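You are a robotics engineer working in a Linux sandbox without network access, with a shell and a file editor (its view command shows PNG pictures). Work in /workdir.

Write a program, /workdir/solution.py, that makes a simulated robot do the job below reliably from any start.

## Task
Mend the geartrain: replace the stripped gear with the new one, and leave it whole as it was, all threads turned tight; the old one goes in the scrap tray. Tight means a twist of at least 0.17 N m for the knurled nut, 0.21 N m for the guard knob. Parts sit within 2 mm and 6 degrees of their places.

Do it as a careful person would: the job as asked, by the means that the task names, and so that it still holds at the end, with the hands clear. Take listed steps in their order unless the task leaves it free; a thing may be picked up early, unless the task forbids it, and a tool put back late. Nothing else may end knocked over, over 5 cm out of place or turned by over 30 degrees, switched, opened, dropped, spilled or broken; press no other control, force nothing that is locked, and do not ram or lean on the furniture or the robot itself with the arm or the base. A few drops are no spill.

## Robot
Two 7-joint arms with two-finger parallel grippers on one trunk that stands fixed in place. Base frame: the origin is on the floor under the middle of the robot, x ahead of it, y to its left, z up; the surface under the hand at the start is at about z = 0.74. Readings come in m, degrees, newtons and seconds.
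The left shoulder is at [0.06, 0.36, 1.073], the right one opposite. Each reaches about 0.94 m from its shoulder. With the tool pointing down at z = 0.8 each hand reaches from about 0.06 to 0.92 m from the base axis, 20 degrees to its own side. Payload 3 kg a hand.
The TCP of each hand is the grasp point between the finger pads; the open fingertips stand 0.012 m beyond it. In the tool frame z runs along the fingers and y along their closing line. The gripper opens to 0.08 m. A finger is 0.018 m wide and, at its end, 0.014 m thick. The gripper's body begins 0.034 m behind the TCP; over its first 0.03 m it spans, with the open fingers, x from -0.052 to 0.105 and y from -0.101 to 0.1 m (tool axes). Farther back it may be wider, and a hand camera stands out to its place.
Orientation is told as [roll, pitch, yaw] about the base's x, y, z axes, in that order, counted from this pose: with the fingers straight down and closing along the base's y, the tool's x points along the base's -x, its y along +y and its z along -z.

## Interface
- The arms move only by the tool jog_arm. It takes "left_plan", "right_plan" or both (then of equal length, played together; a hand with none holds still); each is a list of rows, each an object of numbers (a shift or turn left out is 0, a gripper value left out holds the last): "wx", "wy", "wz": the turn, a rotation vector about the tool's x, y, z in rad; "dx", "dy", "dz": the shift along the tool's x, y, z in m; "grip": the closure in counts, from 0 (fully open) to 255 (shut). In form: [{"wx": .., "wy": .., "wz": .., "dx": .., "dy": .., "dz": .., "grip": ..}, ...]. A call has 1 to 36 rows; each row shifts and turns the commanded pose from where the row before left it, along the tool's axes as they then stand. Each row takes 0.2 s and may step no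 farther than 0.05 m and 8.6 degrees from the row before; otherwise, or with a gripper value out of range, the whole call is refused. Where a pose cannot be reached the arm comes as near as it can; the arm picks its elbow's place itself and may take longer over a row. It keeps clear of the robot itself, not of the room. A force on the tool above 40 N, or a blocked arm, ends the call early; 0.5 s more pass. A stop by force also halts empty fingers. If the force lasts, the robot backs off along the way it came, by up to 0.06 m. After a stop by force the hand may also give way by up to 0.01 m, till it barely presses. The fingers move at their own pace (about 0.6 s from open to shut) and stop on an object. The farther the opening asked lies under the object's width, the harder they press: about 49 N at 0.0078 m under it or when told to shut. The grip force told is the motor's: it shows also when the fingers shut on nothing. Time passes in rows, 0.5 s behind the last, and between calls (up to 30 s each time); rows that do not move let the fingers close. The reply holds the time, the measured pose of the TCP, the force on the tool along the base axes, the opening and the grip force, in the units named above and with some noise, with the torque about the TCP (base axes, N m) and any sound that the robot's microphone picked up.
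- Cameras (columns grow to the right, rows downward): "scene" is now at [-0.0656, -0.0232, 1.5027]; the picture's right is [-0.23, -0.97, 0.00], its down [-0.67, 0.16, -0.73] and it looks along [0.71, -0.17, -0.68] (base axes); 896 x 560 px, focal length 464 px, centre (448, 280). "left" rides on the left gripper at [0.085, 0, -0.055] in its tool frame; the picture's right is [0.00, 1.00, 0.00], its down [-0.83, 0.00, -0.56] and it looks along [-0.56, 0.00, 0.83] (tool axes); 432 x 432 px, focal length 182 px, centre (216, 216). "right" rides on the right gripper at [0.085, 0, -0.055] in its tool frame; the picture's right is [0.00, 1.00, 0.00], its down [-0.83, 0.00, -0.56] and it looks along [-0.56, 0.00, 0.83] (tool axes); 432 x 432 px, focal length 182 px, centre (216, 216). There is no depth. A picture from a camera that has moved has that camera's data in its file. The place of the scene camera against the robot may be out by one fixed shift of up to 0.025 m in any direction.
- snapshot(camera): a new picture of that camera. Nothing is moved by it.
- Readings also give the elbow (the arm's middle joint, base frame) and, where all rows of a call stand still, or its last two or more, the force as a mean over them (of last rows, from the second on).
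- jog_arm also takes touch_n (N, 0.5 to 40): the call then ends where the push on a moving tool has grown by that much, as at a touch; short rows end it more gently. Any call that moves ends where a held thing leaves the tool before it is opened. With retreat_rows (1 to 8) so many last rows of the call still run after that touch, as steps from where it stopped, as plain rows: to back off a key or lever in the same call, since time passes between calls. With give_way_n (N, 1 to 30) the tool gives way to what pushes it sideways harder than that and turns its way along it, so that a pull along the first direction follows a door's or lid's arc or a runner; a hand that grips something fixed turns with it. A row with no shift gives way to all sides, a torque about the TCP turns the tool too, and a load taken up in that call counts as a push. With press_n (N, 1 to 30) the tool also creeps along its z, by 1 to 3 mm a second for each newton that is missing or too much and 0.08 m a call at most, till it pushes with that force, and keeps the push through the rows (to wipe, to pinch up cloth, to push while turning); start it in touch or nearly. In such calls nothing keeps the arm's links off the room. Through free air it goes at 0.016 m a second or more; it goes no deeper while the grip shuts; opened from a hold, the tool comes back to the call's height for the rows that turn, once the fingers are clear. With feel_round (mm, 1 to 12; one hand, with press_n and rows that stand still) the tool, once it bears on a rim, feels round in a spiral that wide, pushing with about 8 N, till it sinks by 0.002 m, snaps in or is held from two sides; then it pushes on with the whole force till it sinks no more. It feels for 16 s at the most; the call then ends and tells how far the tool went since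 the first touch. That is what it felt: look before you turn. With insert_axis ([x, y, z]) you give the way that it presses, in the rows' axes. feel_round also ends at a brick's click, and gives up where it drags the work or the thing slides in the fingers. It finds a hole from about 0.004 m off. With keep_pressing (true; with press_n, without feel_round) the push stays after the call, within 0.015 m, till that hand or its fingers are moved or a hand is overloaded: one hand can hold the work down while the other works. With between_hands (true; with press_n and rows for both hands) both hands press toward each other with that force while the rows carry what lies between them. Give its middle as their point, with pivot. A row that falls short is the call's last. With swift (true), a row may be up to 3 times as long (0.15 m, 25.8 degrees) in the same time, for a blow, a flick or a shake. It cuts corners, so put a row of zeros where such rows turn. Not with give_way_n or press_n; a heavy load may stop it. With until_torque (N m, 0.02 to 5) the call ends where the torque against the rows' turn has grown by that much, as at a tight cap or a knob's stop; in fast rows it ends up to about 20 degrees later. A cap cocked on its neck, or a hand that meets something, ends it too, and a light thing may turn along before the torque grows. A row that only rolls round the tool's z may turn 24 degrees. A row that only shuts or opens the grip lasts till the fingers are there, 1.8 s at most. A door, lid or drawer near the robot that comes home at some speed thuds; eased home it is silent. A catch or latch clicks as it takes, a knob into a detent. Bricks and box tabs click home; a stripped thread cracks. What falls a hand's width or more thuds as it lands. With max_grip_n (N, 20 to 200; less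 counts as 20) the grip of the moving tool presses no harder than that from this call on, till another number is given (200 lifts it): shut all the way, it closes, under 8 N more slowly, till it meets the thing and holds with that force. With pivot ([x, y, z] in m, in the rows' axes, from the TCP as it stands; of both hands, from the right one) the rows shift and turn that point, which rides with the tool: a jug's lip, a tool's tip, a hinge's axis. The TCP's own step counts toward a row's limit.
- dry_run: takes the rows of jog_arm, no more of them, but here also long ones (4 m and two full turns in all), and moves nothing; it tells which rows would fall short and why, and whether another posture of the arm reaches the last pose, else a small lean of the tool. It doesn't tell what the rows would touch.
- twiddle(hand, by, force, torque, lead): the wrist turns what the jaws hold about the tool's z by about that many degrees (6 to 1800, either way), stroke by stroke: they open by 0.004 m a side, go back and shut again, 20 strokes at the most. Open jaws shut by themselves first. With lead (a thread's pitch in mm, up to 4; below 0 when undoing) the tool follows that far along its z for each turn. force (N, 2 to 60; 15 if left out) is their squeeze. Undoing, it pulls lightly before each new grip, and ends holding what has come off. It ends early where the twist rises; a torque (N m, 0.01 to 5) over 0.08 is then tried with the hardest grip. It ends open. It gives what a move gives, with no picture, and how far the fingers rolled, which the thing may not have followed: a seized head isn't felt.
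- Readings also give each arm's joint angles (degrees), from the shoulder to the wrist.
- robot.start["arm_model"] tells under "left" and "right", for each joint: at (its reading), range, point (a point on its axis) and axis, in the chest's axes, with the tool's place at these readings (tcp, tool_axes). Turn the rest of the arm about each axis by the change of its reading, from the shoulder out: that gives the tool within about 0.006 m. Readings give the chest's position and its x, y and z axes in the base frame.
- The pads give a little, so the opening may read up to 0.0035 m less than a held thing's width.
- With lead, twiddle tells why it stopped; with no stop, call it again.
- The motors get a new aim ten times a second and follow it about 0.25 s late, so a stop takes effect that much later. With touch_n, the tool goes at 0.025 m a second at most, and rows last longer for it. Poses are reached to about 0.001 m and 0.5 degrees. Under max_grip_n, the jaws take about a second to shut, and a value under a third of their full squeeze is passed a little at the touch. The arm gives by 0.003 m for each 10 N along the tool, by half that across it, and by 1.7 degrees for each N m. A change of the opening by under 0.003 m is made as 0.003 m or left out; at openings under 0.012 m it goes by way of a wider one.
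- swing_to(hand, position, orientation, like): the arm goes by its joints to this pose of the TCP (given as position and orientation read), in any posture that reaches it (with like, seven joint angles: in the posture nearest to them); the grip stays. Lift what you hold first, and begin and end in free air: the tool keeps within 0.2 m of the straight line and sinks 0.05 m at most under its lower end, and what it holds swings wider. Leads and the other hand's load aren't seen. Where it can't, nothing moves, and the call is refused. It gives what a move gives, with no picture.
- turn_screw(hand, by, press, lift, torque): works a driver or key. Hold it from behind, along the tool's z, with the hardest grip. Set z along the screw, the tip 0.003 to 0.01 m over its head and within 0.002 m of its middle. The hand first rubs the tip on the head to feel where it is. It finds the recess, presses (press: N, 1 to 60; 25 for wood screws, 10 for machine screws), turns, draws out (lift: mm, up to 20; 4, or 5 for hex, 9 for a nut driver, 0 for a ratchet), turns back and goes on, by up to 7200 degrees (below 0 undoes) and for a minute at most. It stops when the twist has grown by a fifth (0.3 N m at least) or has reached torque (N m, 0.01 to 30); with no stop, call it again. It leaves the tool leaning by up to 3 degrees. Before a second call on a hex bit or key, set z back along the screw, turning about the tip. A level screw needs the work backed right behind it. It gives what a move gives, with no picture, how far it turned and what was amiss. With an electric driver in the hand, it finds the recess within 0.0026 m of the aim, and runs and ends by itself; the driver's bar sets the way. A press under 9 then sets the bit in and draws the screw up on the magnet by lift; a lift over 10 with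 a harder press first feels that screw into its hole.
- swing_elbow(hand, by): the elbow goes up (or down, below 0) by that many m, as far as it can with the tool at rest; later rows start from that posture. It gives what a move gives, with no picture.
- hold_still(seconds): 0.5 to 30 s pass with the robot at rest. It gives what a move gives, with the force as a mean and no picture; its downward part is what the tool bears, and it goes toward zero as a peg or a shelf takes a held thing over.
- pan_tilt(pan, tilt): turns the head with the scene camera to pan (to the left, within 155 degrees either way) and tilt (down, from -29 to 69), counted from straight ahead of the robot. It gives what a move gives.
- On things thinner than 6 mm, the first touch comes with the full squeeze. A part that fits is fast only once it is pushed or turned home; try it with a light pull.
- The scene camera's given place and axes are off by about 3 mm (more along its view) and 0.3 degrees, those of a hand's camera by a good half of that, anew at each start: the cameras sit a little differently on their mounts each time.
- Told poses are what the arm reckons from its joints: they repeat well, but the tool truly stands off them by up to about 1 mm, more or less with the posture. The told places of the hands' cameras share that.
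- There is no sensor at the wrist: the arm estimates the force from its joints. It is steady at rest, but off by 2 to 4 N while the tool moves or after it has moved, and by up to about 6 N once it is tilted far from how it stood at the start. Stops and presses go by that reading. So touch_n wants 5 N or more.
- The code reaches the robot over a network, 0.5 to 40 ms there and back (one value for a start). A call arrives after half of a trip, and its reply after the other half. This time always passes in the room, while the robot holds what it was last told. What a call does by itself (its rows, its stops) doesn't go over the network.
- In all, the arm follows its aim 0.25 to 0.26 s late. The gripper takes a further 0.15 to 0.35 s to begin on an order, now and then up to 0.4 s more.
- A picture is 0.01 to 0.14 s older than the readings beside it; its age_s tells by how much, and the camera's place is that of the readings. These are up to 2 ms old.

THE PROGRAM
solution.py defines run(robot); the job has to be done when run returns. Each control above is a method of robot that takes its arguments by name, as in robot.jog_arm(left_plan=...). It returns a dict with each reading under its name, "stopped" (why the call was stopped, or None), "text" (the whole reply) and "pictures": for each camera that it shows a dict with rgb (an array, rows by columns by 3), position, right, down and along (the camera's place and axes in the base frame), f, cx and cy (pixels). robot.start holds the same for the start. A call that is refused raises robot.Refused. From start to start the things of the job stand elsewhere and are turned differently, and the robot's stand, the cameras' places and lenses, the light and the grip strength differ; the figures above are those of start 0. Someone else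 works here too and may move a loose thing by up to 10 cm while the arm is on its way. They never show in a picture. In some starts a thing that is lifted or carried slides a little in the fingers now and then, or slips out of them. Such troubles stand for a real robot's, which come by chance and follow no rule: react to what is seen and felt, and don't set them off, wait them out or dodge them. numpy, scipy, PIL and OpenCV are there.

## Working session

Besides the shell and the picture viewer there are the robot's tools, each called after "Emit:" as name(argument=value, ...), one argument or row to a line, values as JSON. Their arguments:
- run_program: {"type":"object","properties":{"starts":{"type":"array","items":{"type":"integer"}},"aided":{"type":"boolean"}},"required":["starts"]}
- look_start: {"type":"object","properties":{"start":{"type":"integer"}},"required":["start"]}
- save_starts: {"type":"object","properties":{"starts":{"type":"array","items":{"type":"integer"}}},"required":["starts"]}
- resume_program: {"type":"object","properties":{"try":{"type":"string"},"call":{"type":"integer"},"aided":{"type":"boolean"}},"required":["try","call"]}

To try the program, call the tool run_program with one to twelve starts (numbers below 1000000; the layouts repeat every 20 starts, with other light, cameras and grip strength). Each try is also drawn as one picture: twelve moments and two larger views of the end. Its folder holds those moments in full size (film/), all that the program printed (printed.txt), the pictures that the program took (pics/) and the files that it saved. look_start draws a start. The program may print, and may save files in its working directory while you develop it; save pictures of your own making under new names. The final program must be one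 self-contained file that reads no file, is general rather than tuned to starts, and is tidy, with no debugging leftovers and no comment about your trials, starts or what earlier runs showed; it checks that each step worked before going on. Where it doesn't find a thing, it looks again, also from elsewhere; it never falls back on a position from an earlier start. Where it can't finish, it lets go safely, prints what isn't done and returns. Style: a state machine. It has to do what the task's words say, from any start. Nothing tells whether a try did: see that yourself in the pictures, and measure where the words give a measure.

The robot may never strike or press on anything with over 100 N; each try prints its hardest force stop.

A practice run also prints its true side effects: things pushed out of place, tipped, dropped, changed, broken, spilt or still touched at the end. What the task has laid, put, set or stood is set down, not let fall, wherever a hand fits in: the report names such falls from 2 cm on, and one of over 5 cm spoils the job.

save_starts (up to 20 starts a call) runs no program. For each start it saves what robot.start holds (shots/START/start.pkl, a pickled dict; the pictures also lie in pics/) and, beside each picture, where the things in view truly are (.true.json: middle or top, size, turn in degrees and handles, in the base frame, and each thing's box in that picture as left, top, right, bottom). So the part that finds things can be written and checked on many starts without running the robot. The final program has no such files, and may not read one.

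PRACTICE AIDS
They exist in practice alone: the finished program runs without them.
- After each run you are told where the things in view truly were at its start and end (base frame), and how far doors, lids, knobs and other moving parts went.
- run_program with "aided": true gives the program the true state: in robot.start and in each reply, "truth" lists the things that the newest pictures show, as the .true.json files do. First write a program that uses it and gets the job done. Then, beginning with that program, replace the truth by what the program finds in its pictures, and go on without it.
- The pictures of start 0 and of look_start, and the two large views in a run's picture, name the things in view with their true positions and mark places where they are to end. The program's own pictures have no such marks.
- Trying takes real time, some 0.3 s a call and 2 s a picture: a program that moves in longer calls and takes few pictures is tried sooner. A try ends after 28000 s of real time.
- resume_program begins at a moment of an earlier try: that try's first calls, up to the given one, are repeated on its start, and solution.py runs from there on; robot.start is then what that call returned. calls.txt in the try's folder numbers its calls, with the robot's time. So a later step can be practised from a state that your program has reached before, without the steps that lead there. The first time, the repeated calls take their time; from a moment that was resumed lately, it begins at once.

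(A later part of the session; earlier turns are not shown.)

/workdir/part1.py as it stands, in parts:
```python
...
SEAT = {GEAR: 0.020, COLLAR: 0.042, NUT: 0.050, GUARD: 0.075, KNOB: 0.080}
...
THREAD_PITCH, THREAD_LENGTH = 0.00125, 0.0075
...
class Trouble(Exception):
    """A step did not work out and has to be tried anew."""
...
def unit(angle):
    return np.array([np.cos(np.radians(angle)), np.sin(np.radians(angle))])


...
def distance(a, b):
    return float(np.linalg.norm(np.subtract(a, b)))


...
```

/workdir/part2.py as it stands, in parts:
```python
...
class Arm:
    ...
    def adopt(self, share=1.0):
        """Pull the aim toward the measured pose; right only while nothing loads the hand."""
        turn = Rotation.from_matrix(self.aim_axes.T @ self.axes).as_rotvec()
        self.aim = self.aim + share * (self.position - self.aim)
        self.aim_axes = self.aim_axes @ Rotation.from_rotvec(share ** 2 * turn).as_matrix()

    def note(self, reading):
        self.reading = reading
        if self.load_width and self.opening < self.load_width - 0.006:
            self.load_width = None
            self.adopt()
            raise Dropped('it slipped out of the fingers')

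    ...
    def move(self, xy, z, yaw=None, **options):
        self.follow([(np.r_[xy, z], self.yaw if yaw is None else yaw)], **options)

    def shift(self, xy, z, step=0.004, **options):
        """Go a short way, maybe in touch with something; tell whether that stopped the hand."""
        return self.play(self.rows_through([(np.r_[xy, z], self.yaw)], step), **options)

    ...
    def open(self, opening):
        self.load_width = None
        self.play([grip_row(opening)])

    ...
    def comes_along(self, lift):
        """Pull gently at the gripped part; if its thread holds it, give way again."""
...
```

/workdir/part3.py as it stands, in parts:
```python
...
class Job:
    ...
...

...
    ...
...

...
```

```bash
        things += [disc(post, 0.008, table + POST_TOP) for post in self.posts]
        for xy, count in self.shafts:
            things.append(disc(xy, NUT.radius, table + SEAT[NUT] + NUT.height))
            things.append(disc(xy, (count + 2) * PITCH_RADIUS_PER_TOOTH, table + SEAT[GEAR] + TEETH_TOP))
        if not self.shafts:
            things.append(slab(self.centre, self.angle, (0.08, 0.03), table + SEAT[NUT] + NUT.height))
        if self.tray:
            box = slab(*self.tray, TRAY_HALF, table + TRAY_TOP)
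            things.append(box[[not inside(point[:2], *self.tray, np.subtract(TRAY_HALF, 0.006)) for point in box]])
        things += [part.points(table) for part in self.parts if not part.held and part is not apart_from]
        return np.vstack(things)

    def ground(self, xy, apart_from):
        """Height above the table of the flat thing on which a loose part would stand at xy."""
        levels = [0.0]
        if inside(xy, self.centre, self.angle, PLATE_HALF):
            levels.append(PLATE_TOP)
        if self.tray and inside(xy, *self.tray, TRAY_HALF):
            levels.append(TRAY_FLOOR)
        for part in self.parts:
            if part.kind is GUARD and part is not apart_from and inside(xy, part.xy, part.angle, GUARD_HALF):
                levels.append(part.foot + GUARD.height)
        return max(levels)

    def best_yaw(self, part, xy, z, opening, yaws=None):
        """The yaw that leaves the hand most room with its TCP at xy, z, and that room."""
        obstacles = self.obstacles(part)
        reach = np.linalg.norm(obstacles[:, :2] - xy, axis=1)
        obstacles = obstacles[(reach > part.kind.radius + 0.001) & (reach < 0.16)]
        low, high = wrist_range(xy)
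        yaws = [yaw for yaw in (np.arange(-180, 240, 5.0) if yaws is None else yaws) if low <= yaw <= high]
        rooms = [min(0.012, clearance(obstacles, np.r_[xy, z], tool_axes(xy, yaw), opening)) if len(obstacles) else 0.012
                 for yaw in yaws]
        return max(zip(yaws, rooms), key=lambda pair: pair[1] - 2e-5 * abs(pair[0] - self.facing - 10))

    def safe_height(self, obstacles, xy, yaw, load):
        """The lowest height at which the TCP may pass over xy with its load."""
        along, across = abs((obstacles[:, :2] - xy) @ np.array([unit(yaw), unit(yaw + 90)]).T).T
        below = max(FINGER_TIP, load.kind.hold if load else 0) + 0.03 * lean_at(xy)
        reach = GUARD_HALF[0] + 0.012 if load and load.kind is GUARD else 0.042
        under_fingers = obstacles[(along < reach) & (across < (0.05 if load else 0.07)), 2]
        under_palm = obstacles[(along < 0.115) & (across < 0.115), 2]
        return max(np.max(under_fingers, initial=self.table + TRAY_TOP) + below + 0.009,
                   np.max(under_palm, initial=self.table) - PALM + 0.012 + 0.1 * lean_at(xy))

    def free_spot(self, part, near, taken=()):
        """The free place nearest to `near` where the part can be set down and picked up again."""
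        free = self.bare.copy()
        things = [other.points(0) for other in self.parts if not other.held and not other.mounted and other is not part]
        for points in things + [slab(*self.tray, TRAY_HALF, 0), *taken]:
            index = np.round((points[:, :2] - self.cells[0, 0]) / self.CELL).astype(int).clip(0, len(free) - 1)
            free[index[:, 0], index[:, 1]] = False
        room = ndimage.distance_transform_edt(free) * self.CELL
        line = np.linspace(-0.088, 0.088, 9) if part.kind is GUARD else np.zeros(1)
        spots = [self.at(left, front) for left in np.arange(-0.32, 0.25, 0.01) for front in np.arange(0.09, 0.26, 0.005)]
        for spot in sorted(spots, key=lambda xy: distance(xy, near)):
            index = np.round((spot + np.outer(line, unit(self.angle)) - self.cells[0, 0]) / self.CELL).astype(int)
            if room[index[:, 0], index[:, 1]].min() > max(0.039, part.kind.radius + 0.011) and not lean_at(spot):
                yaws = [self.angle] if part.kind is GUARD else None
                yaw, gap = self.best_yaw(part, spot, self.table + part.kind.hold, part.kind.width + 0.022, yaws)
                if gap > 0.006:
                    return spot, yaw
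        raise GiveUp(f'there is no free place for the {part.name}')
E
cat > part3.py <<'E'


# ----------------------------------------------------------------------------------------- state machine

class State(Enum):
    SURVEY = auto()
    MAP = auto()
    MEASURE = auto()
    NEXT = auto()
    IDENTIFY = auto()
    FETCH = auto()
    SEARCH = auto()
    UNSCREW = auto()
    PICK = auto()
    PARK = auto()
    SCRAP = auto()
    FIT = auto()
    TIGHTEN = auto()
    RECOVER = auto()
    INSPECT = auto()
    DONE = auto()


ERRANDS = [('right knob', State.PARK), ('left knob', State.PARK), ('guard', State.PARK), ('nut', State.PARK),
           ('collar', State.PARK), ('stripped gear', State.SCRAP), ('new gear', State.FIT), ('collar', State.FIT),
           ('nut', State.FIT), ('guard', State.FIT), ('right knob', State.FIT), ('left knob', State.FIT)]
MOST_TROUBLES = 8
TIGHT_TORQUE = 0.33


class Job:
    """Each state is a method that does one step, checks it, and names the next state."""

    def __init__(self, robot):
        self.robot = robot
        self.arm = Arm(robot)
        self.mount, self.white = np.zeros(6), np.ones(3)
        self.bench = None
        self.errands = list(ERRANDS)
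        self.part = None
        self.troubles = 0
        self.blocked_spots = []
        self.guard_spot = None
        self.mesh_angle = 0.0
        self.in_hand = None
        self.offset, self.turn = np.zeros(3), 0.0
        self.turned = 0.0

    def run(self):
        state = State.SURVEY
        try:
            while state is not State.DONE:
                try:
                    state = getattr(self, state.name.lower())()
                except (Trouble, self.robot.Refused) as trouble:
                    state = self.after(trouble, state)
        except GiveUp as reason:
            self.stand_down()
            left = ', '.join(f'{goal.name.lower()} the {name}' for name, goal in self.errands)
            print(f'Stopped, because {reason}. Not done: {left or "the last check"}.')
        else:
            print('The geartrain is mended and the stripped gear is in the scrap tray.')

    def after(self, trouble, state):
        """The state to go on with after a trouble."""
        subject = f'the {self.part.name}' if self.part else 'the geartrain'
        print(f'{state.name.capitalize()} {subject}: {trouble}.')
        self.troubles += 1
        if self.troubles > MOST_TROUBLES:
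            raise GiveUp(f'the trouble with {subject} does not end')
        if isinstance(trouble, Dropped):
            self.part.held, self.part.xy, self.part.foot = False, self.arm.position[:2], 0.0
        return State.RECOVER if self.part else state

    # -- looking and moving

    def named(self, name):
        return next((part for part in self.bench.parts if part.name == name), None)

    def look(self, rows=ROWS_ABOVE_FINGERS):
        return View(self.arm.picture(), self.mount, self.white, rows)

    def top(self, part, foot=None):
        return self.bench.table + (part.foot if foot is None else foot) + part.kind.height

    def grip_height(self, part, foot=None):
        return self.bench.table + (part.foot if foot is None else foot) + part.kind.hold

    def travel(self, xy, yaw, z=0.0):
        """Go over the things on the table to xy, no higher than need be, and end at z or the lowest safe height."""
        arm, bench = self.arm, self.bench
        load = self.part if self.part and self.part.held else None
        yaw = np.clip(yaw, *wrist_range(xy))
        count = int(max(distance(xy, arm.aim[:2]) / 0.015, abs(yaw - arm.yaw) / 7.5)) + 2
        places, yaws = np.linspace(arm.aim[:2], xy, count), np.linspace(arm.yaw, yaw, count)
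        obstacles = bench.obstacles()
        safe = np.array([bench.safe_height(obstacles, place, turn, load) for place, turn in zip(places, yaws)])
        heights = np.maximum(ndimage.maximum_filter1d(safe, 3), 0 if load else np.linspace(arm.aim[2], z, count))
        steps = abs(np.subtract.outer(np.arange(count), np.arange(count)))
        heights = (heights - 0.012 * steps).max(axis=1)
        heights[0] = max(heights[0], arm.aim[2])
        waypoints = [(np.r_[place, height], turn) for place, height, turn in zip(places, heights, yaws)]
        arm.follow(waypoints + [(np.r_[xy, max(z, safe[-1])], yaw)])

    def look_over(self, xy, height, turn=0.0):
        self.travel(xy, self.bench.facing + turn, self.bench.table + height)
        return self.look()

    def ring_near(self, view, kind, xy, z, reach=0.008):
        rings = find_rings(view, kind, xy, z, reach)
        return fit_ring(view, kind, rings[0][1], z) if rings and rings[0][0] > 0.3 else None

    def spot_part(self, view, part, reach):
        """The best sighting (score, xy, foot) of a loose part within reach of where it was, or None."""
        bench = self.bench
        others = [np.r_[other.xy, self.top(other)] for other in bench.parts if other is not part and other.kind is not GUARD]
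        others += [np.r_[xy, bench.table + SEAT[NUT] + NUT.height] for xy, _ in bench.shafts]
        levels = {0.0, TRAY_FLOOR, PLATE_TOP, self.named('guard').foot + GUARD.height} if reach > 0.05 else {part.foot}
        sightings = []
        for foot in levels:
            z = self.top(part, foot)
            for score, xy in find_rings(view, part.kind, part.xy, z, reach):
                known = any(distance(view.on_level(view.pixel(other), z), xy) < 0.008 for other in others)
                supported = reach <= 0.05 or bench.ground(xy, part) == foot
                if score > 0.3 and supported and not known and part.fits(view, xy, z):
                    sightings.append((score, fit_ring(view, part.kind, xy, z), foot))
        return max(sightings, key=lambda sighting: sighting[0], default=None)

    def sight(self, part):
        """Look at the loose part under the hand and note exactly where it is; tell whether it shows."""
        view = self.look()
        if part.kind is GUARD:
            found = fit_guard(view, part.xy, part.angle, self.top(part))
            if found:
                part.xy, part.angle = found[:2]
            return bool(found)
        found = self.spot_part(view, part, 0.02)
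        if found:
            part.xy = found[1]
            if part.kind is GEAR:
                part.angle = find_teeth(view, part.xy, self.bench.table + part.foot + TEETH_TOP, TEETH)[0]
        return bool(found)

    def viewpoints(self, near):
        """Places and hand turns to look from: first round `near`, then all along the table."""
        bench = self.bench
        left, front = np.array([unit(bench.angle), unit(bench.angle + 90)]) @ (near - bench.centre)
        close = [(bench.at(left + aside, max(front, -0.02)), turn) for aside, turn in ((0, 0), (-0.09, 50), (0.09, -40))]
        far = [(bench.at(aside, ahead), 0) for ahead in (0.1, -0.02) for aside in (-0.38, -0.19, 0, 0.17)]
        return close + sorted(far, key=lambda viewpoint: distance(viewpoint[0], near))

    def find_tray(self, near):
        for xy, turn in self.viewpoints(near):
            if self.note_tray(self.look_over(xy - 0.03 * unit(bearing(xy - SHOULDER)), 0.2, turn), near):
                return
        raise GiveUp('the scrap tray is nowhere to be seen')

    def note_tray(self, view, near):
        tray = find_box(view, redness, 0.4, TRAY_HALF, near, self.bench.table + TRAY_TOP, 0.009)
        self.bench.tray = tray or self.bench.tray
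        return bool(tray)

    # -- holding a part

    def seen_in_hand(self):
        """How the held part shows in the hand, as lengths that change when it slides; None if it does not show."""
        arm, part = self.arm, self.part
        view = self.look(ROWS_ABOVE_FINGERS if part.kind is GUARD else ROWS_ABOVE_PALM)
        expected = arm.position + arm.axes @ (0, 0, part.kind.hold - part.kind.height)
        if part.kind is GUARD:
            found = fit_guard(view, expected[:2], arm.yaw, expected[2])
            return found and np.array([(found[0] - expected[:2]) @ unit(arm.yaw), found[2]])
        xy = self.ring_near(view, part.kind, expected[:2], expected[2], 0.014)
        return None if xy is None else np.array([(xy - expected[:2]) @ unit(arm.yaw), 0.0])

    def take_hold(self):
        """Note that the part is in the hand, and how it sits there."""
        arm, part = self.arm, self.part
        arm.load_width = arm.opening
        part.held, part.mounted = True, False
        self.offset = np.r_[(part.xy - arm.position[:2]) @ unit(arm.yaw), 0, 0]
        self.turn = part.angle - arm.yaw

    def check_hold(self):
        now = self.seen_in_hand()
        if now is not None and self.in_hand is not None and abs(now - self.in_hand).max() > 0.002:
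            raise Trouble('it slid in the fingers')

    def let_go(self, xy, foot, wider=0.012):
        arm, part = self.arm, self.part
        arm.open(part.kind.width + wider)
        arm.adopt()
        part.held, part.xy, part.foot, part.angle = False, xy, foot, arm.yaw + self.turn
        arm.move(arm.aim[:2], arm.aim[2] + 0.03, step=0.01)

    def finish_errand(self):
        self.errands.pop(0)
        self.part, self.troubles = None, 0
        return State.NEXT

    # -- states

    def survey(self):
        """Find the geartrain: roughly with the head, then by its two knobs with the hand."""
        arm = self.arm
        arm.rest_left_hand()
        for pan in (None, 0, -30, 25):
            if pan is not None:
                self.robot.pan_tilt(pan=pan, tilt=45)
            scene = View(arm.picture('scene'))
            scene.white = balanced(scene, (0.65, -0.1), 0.2, TABLE_GUESS)
            for guess in geartrain_guesses(scene, TABLE_GUESS):
                for back, aside in ((0.09, 0.0), (0.04, -0.06)):
                    arm.move(guess - (back, -aside), TABLE_GUESS + 0.26, 0, step=0.04)
                    view = self.look()
                    z = TABLE_GUESS + SEAT[KNOB] + KNOB.height
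                    rings = find_rings(view, KNOB, guess, z, 0.16)
                    pairs = [(a[0] + b[0], a[1], b[1]) for k, a in enumerate(rings) for b in rings[:k]
                             if abs(distance(a[1], b[1]) - 2 * POST_OFFSET) < 0.01 and min(a[0], b[0]) > 0.35]
                    if pairs:
                        self.bench = Bench(max(pairs, key=lambda pair: pair[0])[1:])
                        self.white = balanced(view, self.bench.at(0, 0.1), 0.2, TABLE_GUESS)
                        return State.MAP
        raise GiveUp('the geartrain is nowhere to be seen')

    def map(self):
        """Find the tray, the new gear and the free parts of the table."""
        bench = self.bench
        bench.parts = [Part(name, KNOB, post, post, SEAT[KNOB], mounted=True)
                       for name, post in zip(('right knob', 'left knob'), bench.posts)]
        bench.parts.append(Part('guard', GUARD, bench.centre, bench.centre, SEAT[GUARD], bench.angle, mounted=True))
        gear = Part('new gear', GEAR, None, bench.centre, 0.0)
        sightings = []
        for left, front in ((0, 0.09), (0.17, 0.07), (-0.2, 0.07), (-0.36, 0.03), (-0.17, -0.02), (0.15, -0.02)):
            gear.xy = bench.at(left, front)
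            view = self.look_over(gear.xy, 0.25)
            bench.add_view(view)
            self.note_tray(view, gear.xy)
            sightings += filter(None, [self.spot_part(view, gear, 0.22)])
            if left < 0 and sightings:
                break
        if not sightings:
            raise GiveUp('the new gear is nowhere to be seen')
        _, gear.xy, gear.foot = max(sightings, key=lambda sighting: sighting[0])
        bench.parts.append(gear)
        if not bench.tray:
            self.find_tray(bench.at(0.25, 0))
        bench.finish_map()
        return State.MEASURE

    def measure(self):
        """Feel the height of the table; fix the posts and the camera's mount from views of the knobs."""
        arm, bench = self.arm, self.bench
        right, left, guard = bench.parts[:3]
        spot, yaw = bench.free_spot(right, bench.at(0.08, 0.1))
        self.travel(spot, yaw)
        arm.shut()
        touches = []
        while len(touches) < 2 or abs(touches[-1] - touches[-2]) > 0.001:
            if len(touches) == 5:
                raise Trouble('the table could not be felt')
            arm.feel_down(min(touches, default=TABLE_GUESS + FINGER_TIP) - 0.001, touch_n=6)
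            touches.append(arm.position[2])
            arm.move(spot, arm.aim[2] + 0.005)
        bench.table = np.mean(touches[-2:]) - FINGER_TIP
        arm.move(spot, bench.table + 0.06)
        arm.open(0.06)

        z, sightings = self.top(right), []
        for number, knob in ((1, left), (0, right)):
            low, high = wrist_range(knob.xy)
            close = self.grip_height(knob) + 0.03
            poses = [(knob.xy + 0.06 * unit(bench.facing) * -0.5, bench.facing, close + 0.07)]
            poses += [(knob.xy, yaw, close) for yaw in (high, (low + high) / 2, low)]
            for xy, yaw, height in poses:
                self.travel(xy, yaw, height)
                view = self.look()
                found = self.ring_near(view, KNOB, knob.xy, z, 0.012)
                if found is not None:
                    sightings.append((view.picture, number, view.pixel(np.r_[found, z])))
        if len(sightings) < 6:
            raise Trouble('the knobs did not show well')
        self.mount, posts = calibrate(sightings, bench.posts, z)
        bench.set_posts(posts)
        for part, home in zip((right, left, guard), (*bench.posts, bench.centre)):
            part.home = part.xy = home
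        guard.angle = bench.angle
        self.guard_spot = bench.free_spot(guard, bench.at(0, 0.17))[0]
        return State.NEXT

    def next(self):
        if not self.errands:
            return State.INSPECT
        self.part = self.named(self.errands[0][0])
        return State.FETCH if self.part else State.IDENTIFY

    def identify(self):
        """With the guard off, find the shafts, and which of them bears the rusty, stripped gear."""
        bench = self.bench
        z = bench.table + SEAT[NUT] + NUT.height
        view = self.look_over(bench.centre + 0.01 * self.troubles * unit(bench.facing), 0.14)
        nuts = [fit_ring(view, NUT, xy, z) for score, xy in find_rings(view, NUT, bench.centre, z, 0.08)
                if score > 0.35 and abs((xy - bench.centre) @ unit(bench.facing)) < 0.005]
        rust = [redness(view.colour(xy, (0.017, 0.019), bench.table + SEAT[GEAR] + TEETH_TOP)) for xy in nuts]
        if len(nuts) != 3 or max(rust) < 0.12:
            raise Trouble('the stripped gear did not show')
        rough = nuts.pop(int(np.argmax(rust)))
        sightings = []
        low, high = wrist_range(rough)
        for yaw in (low + 180, low + 90, low):
            self.travel(rough, yaw, z + 0.032)
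            sightings.append(self.ring_near(self.look(), NUT, rough, z, 0.004))
        shaft = np.mean([xy for xy in sightings if xy is not None] or [rough], axis=0)
        bench.shafts = [(xy, 2 * round((distance(xy, rough) / PITCH_RADIUS_PER_TOOTH - TEETH) / 2)) for xy in nuts]
        bench.parts += [Part(name, kind, shaft, shaft, SEAT[kind], mounted=True, rusty=kind is GEAR)
                        for name, kind in (('nut', NUT), ('collar', COLLAR), ('stripped gear', GEAR))]
        self.named('new gear').home = shaft
        return State.NEXT

    def fetch(self):
        part = self.part
        if part.kind is GEAR and not part.rusty:
            self.read_mesh()
        return State.UNSCREW if part.mounted and part.kind in (NUT, KNOB) else State.PICK

    def read_mesh(self):
        """Work out from the teeth of the two neighbours how the new gear has to be turned."""
        bench, home = self.bench, self.part.home
        view = self.look_over(home + 0.03 * unit(bench.facing), 0.12)
        wave = 0
        for xy, count in bench.shafts:
            tooth, plain = find_teeth(view, xy, bench.table + SEAT[GEAR] + TEETH_TOP, count)
            toward = bearing(xy - home)
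            wave += plain * np.exp(1j * np.radians(180 - (tooth - toward - 180) * count + toward * TEETH))
        self.mesh_angle = np.degrees(np.angle(wave)) / TEETH

    def search(self):
        """Look for a part that is not where it was."""
        bench, part = self.bench, self.part
        self.arm.open(0.06)
        for xy, turn in self.viewpoints(part.xy):
            view = self.look_over(xy, 0.24 if part.kind is GUARD else 0.17, turn)
            if part.kind is GUARD:
                found = find_box(view, yellowness, 0.2, GUARD_HALF, xy, bench.table + GUARD.height, 0.006)
                if found:
                    part.xy, part.angle, part.foot = found[0], bench.angle + wrap(found[1] - bench.angle, 180), 0.0
                    return State.PICK
            else:
                part.xy = xy
                found = self.spot_part(view, part, 0.2)
                if found:
                    _, part.xy, part.foot = found
                    return State.PICK
        raise GiveUp(f'the {part.name} is nowhere to be seen')

    def unscrew(self):
        arm, part = self.arm, self.part
        low, high = wrist_range(part.home)
        seat, opening = self.grip_height(part), part.kind.width + 0.011
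        self.travel(part.home, low, seat + 0.03)
        arm.open(opening)
        arm.move(part.home, seat, step=0.005, touch_n=15)
        for stroke in range(16):
            arm.play([grip_row(0)] + twist_rows(low - high))
            if abs(arm.opening - part.kind.width) > 0.003:
                raise Trouble('it is not between the fingers')
            risen = (stroke + 1) * (high - low) / 360 * THREAD_PITCH
            if part.foot + risen > SEAT[part.kind] + 0.7 * THREAD_LENGTH and arm.comes_along(0.0036):
                arm.adopt()
                self.take_hold()
                return self.lift_off(0.008)
            arm.open(opening)
            arm.roll_to(low)
            if distance(arm.aim, np.r_[part.home, seat + risen]) > 0.0007:
                arm.shift(part.home, seat + risen)
        raise Trouble('it does not come off its thread')

    def pick(self):
        """Take a part that is not screwed on; a loose one is watched until the fingers are just above it."""
        arm, bench, part = self.arm, self.bench, self.part
        kind, z = part.kind, self.grip_height(part)
        opening = kind.width + (0.012 if part.mounted else 0.022)
        yaw = part.angle if kind is GUARD else bench.best_yaw(part, part.xy, z, opening)[0]
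        arm.open(opening)
        self.travel(part.xy, yaw, z + 0.05)
        if not part.mounted:
            for _ in range(5):
                before = part.xy
                if not self.sight(part):
                    raise Trouble('it is not where it was')
                if distance(before, part.xy) > 0.004:
                    yaw = part.angle if kind is GUARD else bench.best_yaw(part, part.xy, z, opening)[0]
                    self.travel(part.xy, yaw, z + 0.05)
                elif arm.aim[2] > z + 0.035 or distance(before, part.xy) > 0.0015:
                    arm.move(part.xy, z + 0.028, part.angle if kind is GUARD else yaw, step=0.005, touch_n=12)
                else:
                    break
            else:
                raise Trouble('it does not keep still')
        arm.move(part.xy, z, step=0.005, touch_n=12)
        arm.shut()
        if abs(arm.opening - kind.width) > 0.0018:
            raise Trouble('the fingers did not close on it')
        rise = {GEAR: 0.028, COLLAR: 0.022, GUARD: 0.019}[kind] if part.mounted else 0.006
        self.take_hold()
        return self.lift_off(rise)

    def lift_off(self, rise):
        """Draw the gripped part straight up, and go on to what the errand wants done with it."""
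        arm = self.arm
        self.in_hand = self.seen_in_hand()
        if arm.shift(arm.aim[:2], arm.aim[2] + rise):
            raise Trouble('it is caught')
        return self.errands[0][1]

    def park(self):
        """Set the held part down on a free place."""
        arm, bench, part = self.arm, self.bench, self.part
        taken = list(self.blocked_spots)
        if part.kind is not GUARD and self.named('guard').mounted:
            taken.append(slab(self.guard_spot, bench.angle, GUARD_HALF, 0))
        spot, yaw = bench.free_spot(part, self.guard_spot if part.kind is GUARD else arm.aim[:2], taken)
        self.travel(spot, yaw)
        z = self.grip_height(part, 0.0)
        gap = arm.feel_down(z)
        if gap > 0.003:
            gap = arm.feel_down(z)
        if gap > (0.012 if self.troubles else 0.004):
            self.blocked_spots.append(disc(spot, 0.015, 0))
            raise Trouble('something lies where it was to be set down')
        self.let_go(spot, 0.0, wider=0.022)
        if not self.sight(part):
            raise Trouble('it is not where it was set down')
        return self.finish_errand() if self.errands[0][1] is State.PARK else State.FETCH

    def scrap(self):
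        """Set the stripped gear down in the tray."""
        arm, bench, part = self.arm, self.bench, self.part
        for _ in range(3):
            centre, angle = bench.tray
            choices = []
            for nudge in ((0, 0), (-1, 0), (1, 0), (0, -0.6), (0, 0.6)):
                xy = placed(0.012 * np.array(nudge), centre, angle) - GEAR.hold * lean_at(centre) * unit(bearing(centre - SHOULDER))
                z = self.grip_height(part, TRAY_FLOOR) + GEAR.radius * np.sin(lean_at(xy))
                yaw, room = bench.best_yaw(part, xy, z, GEAR.width + 0.01)
                choices.append((min(room, 0.006) - 0.001 * any(nudge), xy, z, yaw))
            _, xy, z, yaw = max(choices, key=lambda choice: choice[0])
            self.travel(xy, yaw, bench.table + 0.12)
            if not self.note_tray(self.look(), centre):
                self.find_tray(centre)
            elif distance(bench.tray[0], centre) < 0.006:
                break
        if arm.feel_down(z) > 0.004 and arm.feel_down(z) > 0.008:
            raise Trouble('it did not reach the floor of the tray')
        self.let_go(bench.tray[0], TRAY_FLOOR, wider=0.01)
        if not self.is_scrapped():
            raise Trouble('it does not show in the tray')
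        return self.finish_errand()

    def is_scrapped(self):
        bench, gear = self.bench, self.named('stripped gear')
        for height, turn in ((0.13, 20), (0.17, -20), (0.15, 60)):
            view = self.look_over(bench.tray[0], height, turn)
            self.note_tray(view, bench.tray[0])
            found = self.ring_near(view, GEAR, bench.tray[0], self.top(gear, TRAY_FLOOR), 0.04)
            if found is not None and inside(found, *bench.tray, np.subtract(TRAY_HALF, 0.02)):
                gear.xy = found
                return True
        return False

    def fit(self):
        """Lower the held part onto its shaft or posts."""
        arm, bench, part = self.arm, self.bench, self.part
        kind = part.kind
        threaded = kind in (NUT, KNOB)
        z = self.grip_height(part, SEAT[kind] + THREAD_LENGTH * threaded)
        if threaded:
            yaw = wrist_range(part.home)[1]
        elif kind is GUARD:
            yaw = bench.angle
        else:
            yaws = self.mesh_angle - self.turn + np.arange(-20, 21) * 360 / TEETH if kind is GEAR else None
            yaw = bench.best_yaw(part, part.home, z, kind.width + 0.012, yaws)[0]
        xy = part.home - self.offset[0] * unit(yaw)
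        tip = POST_TOP if kind in (GUARD, KNOB) else SHAFT_TOP
        self.travel(xy, yaw)
        arm.move(xy, self.grip_height(part, tip + 0.007))
        self.check_hold()
        for _ in range(4):
            gap = arm.feel_down(z)
            if gap > 0.0013 and kind is GEAR and gap < TEETH_TOP + 0.003:
                arm.play(self.rocking_rows(), press_n=5)
            elif gap > 0.0013:
                arm.play([row()] * 2, press_n=9, feel_round=4)
            if arm.position[2] - z < 0.003:
                break
        else:
            raise Trouble('it does not go down to its seat')
        if threaded:
            return self.start_thread()
        self.check_hold()
        self.let_go(part.home, SEAT[kind])
        part.mounted = True
        return self.finish_errand()

    @staticmethod
    def rocking_rows():
        rock = row(turn=(0, 0, np.radians(2)))
        back = row(turn=(0, 0, np.radians(-2)))
        return [rock] * 4 + [back] * 8 + [rock] * 4

    def start_thread(self):
        """Turn the part under light pressure until a pull shows that the thread holds it."""
        arm, part = self.arm, self.part
        low, high = wrist_range(part.home)
        for _ in range(3):
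            arm.play([{**step, 'dz': 0.0} for step in twist_rows(arm.yaw - low)], press_n=6)
            if not arm.comes_along(0.004):
                arm.open(part.kind.width + 0.011)
                part.held, part.mounted, part.xy, part.foot = False, True, part.home, SEAT[part.kind] + THREAD_LENGTH
                self.turned = high - low
                return State.TIGHTEN
            arm.move(part.home - self.offset[0] * unit(high), arm.aim[2] + 0.004, high)
            arm.feel_down(self.grip_height(part, SEAT[part.kind] + THREAD_LENGTH))
            arm.play([row()] * 2, press_n=9, feel_round=4)
        raise Trouble('its thread does not take')

    def tighten(self):
        """Run the part down its thread stroke by stroke, until it stands a firm twist."""
        arm, part = self.arm, self.part
        kind = part.kind
        low, high = wrist_range(part.home)
        whole = 360 * THREAD_LENGTH / THREAD_PITCH
        self.travel(part.home, high, self.grip_height(part) + 0.03) if distance(arm.aim[:2], part.home) > 0.004 else None
        while True:
            if self.turned > whole + 900:
                raise Trouble('it does not get tight')
            arm.open(kind.width + 0.011)
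            arm.roll_to(high)
            part.foot = SEAT[kind] + THREAD_LENGTH * max(0.0, 1 - self.turned / whole)
            if distance(arm.aim, np.r_[part.home, self.grip_height(part)]) > 0.0007:
                arm.shift(part.home, self.grip_height(part))
            rows = twist_rows(high - low - 30)
            if self.turned < whole - 700:
                arm.play([grip_row(0)] + twist_rows(high - low))
                self.turned += high - arm.yaw
                continue
            arm.shut()
            stopped = arm.play(rows, until_torque=TIGHT_TORQUE)
            self.turned += max(high - arm.yaw, 45)
            if stopped and self.stands_twist():
                break
        self.let_go(part.home, SEAT[kind])
        if not self.sits_home(part):
            raise Trouble('it is tight, but not down on its seat')
        return self.finish_errand()

    def stands_twist(self):
        """Whether two slow twists in a row, each from a fresh grip, reach the torque at once."""
        arm, part = self.arm, self.part
        for _ in range(2):
            arm.open(part.kind.width + 0.011)
            arm.adopt()
            arm.shut()
            if not arm.play([row(turn=(0, 0, np.radians(2.5)))] * 8, until_torque=TIGHT_TORQUE):
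                return False
        return True

    def sits_home(self, part):
        found = self.ring_near(self.look(), part.kind, part.home, self.top(part, SEAT[part.kind]))
        return found is not None and distance(found, part.home) < 0.002

    def recover(self):
        """Get the hand free after a trouble, and take the errand up from where the part now is."""
        arm, part = self.arm, self.part
        arm.adopt()
        if not part.held:
            arm.open(min(FULL_OPENING, max(arm.opening, part.kind.width) + 0.011))
        arm.shift(arm.aim[:2], arm.aim[2] + 0.025)
        if part.held:
            return State.PARK
        return State.FETCH if part.mounted else State.SEARCH

    def inspect(self):
        """Look over the finished work, and take the hand away."""
        bench = self.bench
        view = self.look_over(bench.centre, 0.19)
        for knob in bench.parts[:2]:
            if self.ring_near(view, KNOB, knob.home, self.top(knob), 0.003) is None:
                raise Trouble(f'the {knob.name} does not show in its place')
        self.arm.move(bench.at(0, 0.12), bench.table + 0.27)
        return State.DONE

    def stand_down(self):
        """Set down what the hand holds, and lift the hand clear."""
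        arm = self.arm
        try:
            arm.adopt()
            if self.part and self.part.held:
                arm.feel_down(self.grip_height(self.part, 0.0))
            arm.open(min(FULL_OPENING, arm.opening + 0.012))
            arm.shift(arm.aim[:2], max(arm.aim[2], TABLE_GUESS + 0.2), step=0.015)
        except (Trouble, self.robot.Refused) as trouble:
            print(f'While standing down: {trouble}.')


def run(robot):
    Job(robot).run()
E
cat > dev.py <<'E'


# ======================= DEV HOOKS =======================
import pickle, sys, traceback
_LOG = open('log.txt', 'w')
def log(*a): print(*a, file=_LOG, flush=True)
def _who(n=4):
    f = sys._getframe(2); out = []
    while f and len(out) < n:
        if f.f_code.co_name not in ('play', 'picture', 'look', 'run', '<lambda>', 'follow', '_w'): out.append(f.f_code.co_name)
        f = f.f_back
    return '<'.join(out[:n])
class _Robot:
    def __init__(s, r): s.r = r; s.start = r.start; s.Refused = r.Refused; s.k = 0; s.job = None; s.n = 0
    def __getattr__(s, name):
        def call(**k):
            l = getattr(s.r, name)(**k); s.n += 1
            if name == 'hold_still': return l
            if name == 'snapshot':
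                s.k += 1; j = s.job; tag = _who(3).replace('<', '-')
                pic = dict(l['pictures'][k['camera']]); pic['rgb'] = cv2.imencode('.png', np.asarray(pic['rgb']))[1].tobytes()
                pickle.dump(dict(pic=pic, truth=l.get('truth'), p=np.array(l['right_position']), R=read_axes(l['right_orientation']), w=l['right_gripper_width'], mount=j.mount, white=j.white,
                                 part=j.part and dict(name=j.part.name, xy=j.part.xy, foot=j.part.foot, angle=j.part.angle, held=j.part.held), table=j.bench and j.bench.table), open('%03d_%s.pkl' % (s.k, tag), 'wb'))
                log(s.n, 'PIC', s.k, tag, 't', l['time'])
                if l.get('truth') and j.part:
                    key = {KNOB: 'guard knob', NUT: 'knurled nut', COLLAR: 'thrust collar', GUARD: 'gear guard', GEAR: j.part.name}[j.part.kind]
                    t = [x for x in l['truth'] if x['name'] == key]
                    if t:
                        t = min(t, key=lambda x: distance(x['centre'], l['right_position'])); log('     TRUE', key, t['centre'], t['yaw'], t['tilt'])
                return l
            ex = [x for x in l['text'].split('\n') if not x.startswith(('left', 'right', 'time', 'chest', 'head', 'stop'))]
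            st = (l['stopped'] or '').replace('the force on the tool ', '').replace(' (right hand)', '')[:75]
            log(s.n, _who(3), 't', l['time'], 'p', l['right_position'], 'o', l['right_orientation'], 'F', l['right_wrist_force'], 'Tz', l['right_ft_torque'][2], 'w', l['right_gripper_width'], 'g', l['right_grip_force'],
                {a: b for a, b in k.items() if 'plan' not in a} or '', st, ex or '')
            return l
        return call
def _trace(cls, name):
    f = getattr(cls, name)
    def _w(*a, **k):
        r = f(*a, **k); log('   >', name, np.round(r, 4).tolist() if isinstance(r, np.ndarray) else str(r)[:150]); return r
    setattr(cls, name, _w)
for _n in ('seen_in_hand', 'spot_part', 'ring_near', 'after', 'sits_home', 'stands_twist', 'note_tray'): _trace(Job, _n)
for _n in ('best_yaw', 'free_spot'): _trace(Bench, _n) if _n == 'free_spot' else None
def _state(name):
    f = getattr(Job, name)
    def _w(self):
        log('== STATE', name, self.part and self.part.name)
        r = f(self)
        if name == 'measure': log('   table', self.bench.table, 'mount', self.mount.round(4), 'posts', np.round(self.bench.posts, 4).tolist(), 'tray', self.bench.tray)
        if name == 'identify': log('   shaft', self.named('nut').home.round(4), self.bench.shafts)
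        if name == 'map': np.savez_compressed('map.npz', bare=self.bench.bare, seen=self.bench.seen, clutter=self.bench.clutter, centre=self.bench.centre)
        return r
    setattr(Job, name, _w)
for _s in State:
    if _s is not State.DONE: _state(_s.name.lower())
def run(robot):
    r = _Robot(robot); j = Job(r); r.job = j
    try: j.run()
    except Exception: print(traceback.format_exc()[-900:]); log(traceback.format_exc())
E
cat > probe.py <<'E'
def _probe(self, tag, sign=1, levels=(0.2, 0.27, 0.35, 0.45, 0.6, 0.8)):
    arm, part = self.arm, self.part; out = []
    for lv in levels:
        arm.open(part.kind.width + 0.011); arm.adopt(); arm.roll_to(np.mean(wrist_range(part.home))); arm.shift(part.home, self.grip_height(part)); arm.shut(); y = arm.yaw
        st = arm.play([row(turn=(0, 0, sign * np.radians(2.5)))] * 10, until_torque=lv); out.append('%.2f:%s' % (lv, '%.0f' % abs(y - arm.yaw) if st else '-'))
    print('probe', part.name, tag, *out)
_let_go = Job.let_go
def let_go(self, *a, **k):
    if self.part.mounted and self.part.kind in (NUT, KNOB): _probe(self, 'tight g%.0f turned %.0f' % (self.arm.reading['right_grip_force'], self.turned))
    return _let_go(self, *a, **k)
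Job.let_go = let_go
_start_thread = Job.start_thread
def start_thread(self):
    r = _start_thread(self)
    if self.part.name != 'left knob': _probe(self, 'free', levels=(0.15, 0.2, 0.2, 0.27, 0.27, 0.35)); self.turned += 120
    return r
Job.start_thread = start_thread
E
cat part1.py part2.py part3.py > core.py; cat core.py dev.py probe.py > solution.py; python3 -c "import ast;ast.parse(open('solution.py').read())"; wc -l core.py; python3 -m pyflakes core.py 2>&1 | head
```

```text
1234 core.py
python3.13: No module named pyflakes
```

```bash
cd /workdir && python3 - <<'E'
s=open('part3.py').read()
def rep(a,b):
    global s
    assert s.count(a)==1,(s.count(a),a); s=s.replace(a,b)
rep("(knob.xy + 0.06 * unit(bench.facing) * -0.5, bench.facing, close + 0.07)","(knob.xy + 0.02 * unit(bench.facing), bench.facing, close + 0.07)")
rep('''        seat, opening = self.grip_height(part), part.kind.width + 0.011
        self.travel(part.home, low, seat + 0.03)
        arm.open(opening)
        arm.move(part.home, seat, step=0.005, touch_n=15)
        for stroke in range(16):
''','''        opening, thread_end = part.kind.width + 0.011, SEAT[part.kind] + THREAD_LENGTH
        self.travel(part.home, low, self.grip_height(part) + 0.03)
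        arm.open(opening)
        arm.move(part.home, self.grip_height(part), step=0.005, touch_n=15)
        for _ in range(16):
''')
rep('''            risen = (stroke + 1) * (high - low) / 360 * THREAD_PITCH
            if part.foot + risen > SEAT[part.kind] + 0.7 * THREAD_LENGTH and arm.comes_along(0.0036):
''','''            part.foot = min(thread_end, part.foot + (high - low) / 360 * THREAD_PITCH)
            if part.foot > thread_end - THREAD_PITCH and arm.comes_along(0.0036):
''')
rep('''            if distance(arm.aim, np.r_[part.home, seat + risen]) > 0.0007:
                arm.shift(part.home, seat + risen)
''','''            self.centre_on(part)
''')
rep('''            if distance(arm.aim, np.r_[part.home, self.grip_height(part)]) > 0.0007:
                arm.shift(part.home, self.grip_height(part))
''','''            self.centre_on(part)
''')
rep('''    def finish_errand(self):''','''    def centre_on(self, part):
        """Bring the open fingers back round a part on its thread."""
        if distance(self.arm.aim, np.r_[part.home, self.grip_height(part)]) > 0.0007:
            self.arm.shift(part.home, self.grip_height(part))

    def finish_errand(self):''')
rep("        self.travel(part.home, high, self.grip_height(part) + 0.03) if distance(arm.aim[:2], part.home) > 0.004 else None\n","")
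rep('''                arm.open(part.kind.width + 0.011)
                part.held, part.mounted''','''                arm.open(part.kind.width + 0.011)
                arm.adopt()
                part.held, part.mounted''')
rep("def check_hold(self):","def check_hold(self, tolerance):")
rep("abs(now - self.in_hand).max() > 0.002:","abs(now - self.in_hand).max() > tolerance:")
rep('''tip + 0.007))
        self.check_hold()''','''tip + 0.007))
        self.check_hold(0.002)''')
rep('''        self.check_hold()
        self.let_go''','''        self.check_hold(0.005)
        self.let_go''')
rep('''            elif distance(bench.tray[0], centre) < 0.006:
                break
''','''            elif distance(bench.tray[0], centre) < 0.006:
                break
        else:
            raise Trouble('the tray does not keep still')
''')
open('part3.py','w').write(s)
E
cat > build.sh <<'E'
cat part1.py part2.py part3.py > core.py; cat core.py "$@" > solution.py; python3 -c "import ast;ast.parse(open('solution.py').read())"
E
sh build.sh dev.py probe.py
```

```text
(no output)
```

Emit:
run_program(
  starts=[3,13,1],
  aided=true,
)

```text
start 3: the program ran to its end; ended at 3 s after 3 calls; force stops 0; side effects: none; picture: runs/010_start3/film.png
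truly, at the start (base frame, m): small gear middle [0.665, -0.026, 0.771], turned -90.0 degrees; thrust collar middle [0.665, -0.026, 0.786], turned -90.0 degrees; new gear middle [0.581, -0.298, 0.751], turned 25.0 degrees; thrust collar middle [0.665, -0.072, 0.786], turned -90.0 degrees; large gear middle [0.665, -0.126, 0.771], turned -90.0 degrees; thrust collar middle [0.665, -0.126, 0.786], turned -90.0 degrees; gear guard middle [0.665, -0.08, 0.828], turned -90.0 degrees; knurled nut middle [0.665, -0.026, 0.797], turned -90.0 degrees; knurled nut middle [0.665, -0.072, 0.797], turned -90.0 degrees; knurled nut middle [0.665, -0.126, 0.797], turned -90.0 degrees; guard knob middle [0.665, 0.016, 0.829], turned -90.0 degrees; guard knob middle [0.665, -0.176, 0.829], turned -90.0 degrees; stripped gear middle [0.665, -0.072, 0.771], turned -90.0 degrees; scrap tray top [0.708, 0.102, 0.744], turned -179.0 degrees; scrap tray middle [0.708, 0.102, 0.754], turned -179.0 degrees; gear leaflet middle [0.934, 0.157, 0.873], turned -94.0 degrees
truly, at the end (base frame, m): small gear middle [0.665, -0.026, 0.771], turned -90.0 degrees; thrust collar middle [0.665, -0.026, 0.786], turned -90.0 degrees; new gear middle [0.581, -0.298, 0.751], turned 25.0 degrees; thrust collar middle [0.665, -0.072, 0.786], turned -90.0 degrees; large gear middle [0.665, -0.126, 0.771], turned -90.0 degrees; thrust collar middle [0.665, -0.126, 0.786], turned -90.0 degrees; gear guard middle [0.665, -0.08, 0.828], turned -90.0 degrees; knurled nut middle [0.665, -0.026, 0.797], turned -90.0 degrees; knurled nut middle [0.665, -0.072, 0.797], turned -90.0 degrees; knurled nut middle [0.665, -0.126, 0.797], turned -90.0 degrees; guard knob middle [0.665, 0.016, 0.829], turned -90.0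 degrees; guard knob middle [0.665, -0.176, 0.829], turned -90.0 degrees; stripped gear middle [0.665, -0.072, 0.771], turned -90.0 degrees; scrap tray top [0.708, 0.102, 0.744], turned -179.0 degrees; pump leaflet middle [0.916, -0.3, 0.873], turned 90.0 degrees
Traceback (most recent call last):
  File "solution.py", line 1297, in run
    try: j.run()
         ~~~~~^^
  File "solution.py", line 680, in run
    state = getattr(self, state.name.lower())()
  File "solution.py", line 1287, in _w
    r = f(self)
  File "solution.py", line 841, in survey
    scene = View(arm.picture('scene'))
                 ~~~~~~~~~~~^^^^^^^^^
  File "solution.py", line 471, in picture
    self.note(self.robot.snapshot(camera=camera))
              ~~~~~~~~~~~~~~~~~~~^^^^^^^^^^^^^^^
  File "solution.py", line 1261, in call
    pickle.dump(dict(pic=pic, truth=l.get('truth'), p=np.array(l['right_position']), R=read_axes(l['right_orientation']), w=l['right_gripper_width'], mount=j.mount, white=j.white,
                                                               ~^^^^^^^^^^^^^^^^^^
KeyError: 'right_position'

start 13: the program ran to its end; ended at 3 s after 3 calls; force stops 0; side effects: none; picture: runs/010_start13/film.png
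truly, at the start (base frame, m): small gear middle [0.715, 0.024, 0.771], turned -90.0 degrees; new gear middle [0.752, -0.217, 0.751], turned 116.0 degrees; thrust collar middle [0.715, -0.022, 0.786], turned -90.0 degrees; large gear middle [0.715, -0.076, 0.771], turned -90.0 degrees; thrust collar middle [0.715, -0.076, 0.786], turned -90.0 degrees; gear guard middle [0.715, -0.03, 0.828], turned -90.0 degrees; knurled nut middle [0.715, 0.024, 0.797], turned -90.0 degrees; knurled nut middle [0.715, -0.022, 0.797], turned -90.0 degrees; knurled nut middle [0.715, -0.076, 0.797], turned -90.0 degrees; guard knob middle [0.715, 0.066, 0.829], turned -90.0 degrees; guard knob middle [0.715, -0.126, 0.829], turned -90.0 degrees; stripped gear middle [0.715, -0.022, 0.771], turned -90.0 degrees; scrap tray top [0.71, 0.163, 0.744], turned 24.0 degrees; scrap tray middle [0.71, 0.163, 0.754], turned 24.0 degrees; gear leaflet middle [0.941, 0.205, 0.873], turned -85.0 degrees
truly, at the end (base frame, m): small gear middle [0.715, 0.024, 0.771], turned -90.0 degrees; new gear middle [0.752, -0.217, 0.751], turned 116.0 degrees; thrust collar middle [0.715, -0.022, 0.786], turned -90.0 degrees; large gear middle [0.715, -0.076, 0.771], turned -90.0 degrees; thrust collar middle [0.715, -0.076, 0.786], turned -90.0 degrees; gear guard middle [0.715, -0.03, 0.828], turned -90.0 degrees; knurled nut middle [0.715, 0.024, 0.797], turned -90.0 degrees; knurled nut middle [0.715, -0.022, 0.797], turned -90.0 degrees; knurled nut middle [0.715, -0.076, 0.797], turned -90.0 degrees; guard knob middle [0.715, 0.066, 0.829], turned -90.0 degrees; guard knob middle [0.715, -0.126, 0.829], turned -90.0 degrees; stripped gear middle [0.715, -0.022, 0.771], turned -90.0 degrees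; scrap tray top [0.71, 0.163, 0.744], turned 24.0 degrees
Traceback (most recent call last):
  File "solution.py", line 1297, in run
    try: j.run()
         ~~~~~^^
  File "solution.py", line 680, in run
    state = getattr(self, state.name.lower())()
  File "solution.py", line 1287, in _w
    r = f(self)
  File "solution.py", line 841, in survey
    scene = View(arm.picture('scene'))
                 ~~~~~~~~~~~^^^^^^^^^
  File "solution.py", line 471, in picture
    self.note(self.robot.snapshot(camera=camera))
              ~~~~~~~~~~~~~~~~~~~^^^^^^^^^^^^^^^
  File "solution.py", line 1261, in call
    pickle.dump(dict(pic=pic, truth=l.get('truth'), p=np.array(l['right_position']), R=read_axes(l['right_orientation']), w=l['right_gripper_width'], mount=j.mount, white=j.white,
                                                               ~^^^^^^^^^^^^^^^^^^
KeyError: 'right_position'

start 1: the program ran to its end; ended at 3 s after 3 calls; force stops 0; side effects: none; picture: runs/010_start1/film.png
truly, at the start (base frame, m): small gear middle [0.615, 0.024, 0.771], turned -90.0 degrees; thrust collar middle [0.615, 0.024, 0.786], turned -90.0 degrees; new gear middle [0.619, -0.242, 0.751], turned -174.0 degrees; thrust collar middle [0.615, -0.022, 0.786], turned -90.0 degrees; large gear middle [0.615, -0.076, 0.771], turned -90.0 degrees; thrust collar middle [0.615, -0.076, 0.786], turned -90.0 degrees; gear guard middle [0.615, -0.03, 0.828], turned -90.0 degrees; knurled nut middle [0.615, 0.024, 0.797], turned -90.0 degrees; knurled nut middle [0.615, -0.022, 0.797], turned -90.0 degrees; knurled nut middle [0.615, -0.076, 0.797], turned -90.0 degrees; guard knob middle [0.615, 0.066, 0.829], turned -90.0 degrees; guard knob middle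 [0.615, -0.126, 0.829], turned -90.0 degrees; stripped gear middle [0.615, -0.022, 0.771], turned -90.0 degrees; scrap tray top [0.62, 0.23, 0.744], turned -90.0 degrees; scrap tray middle [0.62, 0.23, 0.754], turned -90.0 degrees; gear leaflet middle [0.815, 0.288, 0.873], turned -94.0 degrees
truly, at the end (base frame, m): small gear middle [0.615, 0.024, 0.771], turned -90.0 degrees; thrust collar middle [0.615, 0.024, 0.786], turned -90.0 degrees; new gear middle [0.619, -0.242, 0.751], turned -174.0 degrees; thrust collar middle [0.615, -0.022, 0.786], turned -90.0 degrees; large gear middle [0.615, -0.076, 0.771], turned -90.0 degrees; thrust collar middle [0.615, -0.076, 0.786], turned -90.0 degrees; gear guard middle [0.615, -0.03, 0.828], turned -90.0 degrees; knurled nut middle [0.615, 0.024, 0.797], turned -90.0 degrees; knurled nut middle [0.615, -0.022, 0.797], turned -90.0 degrees; knurled nut middle [0.615, -0.076, 0.797], turned -90.0 degrees; guard knob middle [0.615, 0.066, 0.829], turned -90.0 degrees; guard knob middle [0.615, -0.126, 0.829], turned -90.0 degrees; stripped gear middle [0.615, -0.022, 0.771], turned -90.0 degrees; scrap tray top [0.62, 0.23, 0.744], turned -90.0 degrees; pump leaflet middle [0.866, -0.25, 0.873], turned 90.0 degrees
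Traceback (most recent call last):
  File "solution.py", line 1297, in run
    try: j.run()
         ~~~~~^^
  File "solution.py", line 680, in run
    state = getattr(self, state.name.lower())()
  File "solution.py", line 1287, in _w
    r = f(self)
  File "solution.py", line 841, in survey
    scene = View(arm.picture('scene'))
                 ~~~~~~~~~~~^^^^^^^^^
  File "solution.py", line 471, in picture
    self.note(self.robot.snapshot(camera=camera))
              ~~~~~~~~~~~~~~~~~~~^^^^^^^^^^^^^^^
  File "solution.py", line 1261, in call
    pickle.dump(dict(pic=pic, truth=l.get('truth'), p=np.array(l['right_position']), R=read_axes(l['right_orientation']), w=l['right_gripper_width'], mount=j.mount, white=j.white,
                                                               ~^^^^^^^^^^^^^^^^^^
KeyError: 'right_position'
```

```bash
cd /workdir && python3 - <<'E'
s=open('part2.py').read()
s=s.replace("""        self.note(self.robot.snapshot(camera=camera))
        return self.reading['pictures'][camera]""","""        return self.robot.snapshot(camera=camera)['pictures'][camera]""")
open('part2.py','w').write(s)
s=open('dev.py').read()
s=s.replace("s.k += 1; j = s.job;","s.k += 1; j = s.job; l = {**j.arm.reading, **l};")
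s=s.replace("print(traceback.format_exc()[-900:])","print(traceback.format_exc()[-500:])")
open('dev.py','w').write(s)
E
sh build.sh dev.py probe.py
```

```text
(no output)
```

Emit:
run_program(
  starts=[3],
  aided=true,
)

```text
start 3: the program ran to its end; ended at 1054 s after 657 calls; force stops 0; side effects: none; picture: runs/011_start3/film.png
truly, at the start (base frame, m): small gear middle [0.665, -0.026, 0.771], turned -90.0 degrees; thrust collar middle [0.665, -0.026, 0.786], turned -90.0 degrees; new gear middle [0.581, -0.298, 0.751], turned 25.0 degrees; thrust collar middle [0.665, -0.072, 0.786], turned -90.0 degrees; large gear middle [0.665, -0.126, 0.771], turned -90.0 degrees; thrust collar middle [0.665, -0.126, 0.786], turned -90.0 degrees; gear guard middle [0.665, -0.08, 0.828], turned -90.0 degrees; knurled nut middle [0.665, -0.026, 0.797], turned -90.0 degrees; knurled nut middle [0.665, -0.072, 0.797], turned -90.0 degrees; knurled nut middle [0.665, -0.126, 0.797], turned -90.0 degrees; guard knob middle [0.665, 0.016, 0.829], turned -90.0 degrees; guard knob middle [0.665, -0.176, 0.829], turned -90.0 degrees; stripped gear middle [0.665, -0.072, 0.771], turned -90.0 degrees; scrap tray top [0.708, 0.102, 0.744], turned -179.0 degrees; scrap tray middle [0.708, 0.102, 0.754], turned -179.0 degrees; gear leaflet middle [0.934, 0.157, 0.873], turned -94.0 degrees
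truly, at the end (base frame, m): small gear middle [0.665, -0.026, 0.771], turned -90.0 degrees; thrust collar middle [0.665, -0.026, 0.786], turned -90.0 degrees; new gear middle [0.665, -0.072, 0.771], turned 76.0 degrees; thrust collar middle [0.665, -0.072, 0.786], turned -92.0 degrees; large gear middle [0.665, -0.126, 0.771], turned -90.0 degrees; thrust collar middle [0.665, -0.126, 0.786], turned -90.0 degrees; gear guard middle [0.666, -0.08, 0.828], turned -90.0 degrees; knurled nut middle [0.665, -0.026, 0.797], turned -90.0 degrees; knurled nut middle [0.665, -0.072, 0.797], turned -67.0 degrees; knurled nut middle [0.665, -0.126, 0.797], turned -90.0 degrees; guard knob middle [0.665, 0.016, 0.829], turned -81.0 degrees; guard knob middle [0.665, -0.176, 0.829], turned -73.0 degrees; stripped gear middle [0.704, 0.102, 0.755], turned -54.0 degrees; scrap tray top [0.708, 0.102, 0.744], turned -179.0 degrees; scrap tray middle [0.708, 0.102, 0.754], turned -179.0 degrees
probe nut free 0.15:25 0.20:- 0.20:- 0.27:- 0.27:- 0.35:-
probe nut tight g36 turned 2151 0.20:1 0.27:4 0.35:1 0.45:19 0.60:- 0.80:-
probe right knob free 0.15:- 0.20:- 0.20:- 0.27:- 0.27:- 0.35:-
probe right knob tight g37 turned 2164 0.20:0 0.27:1 0.35:1 0.45:1 0.60:19 0.80:-
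probe left knob tight g37 turned 2190 0.20:0 0.27:0 0.35:1 0.45:21 0.60:- 0.80:-
The geartrain is mended and the stripped gear is in the scrap tray.
```

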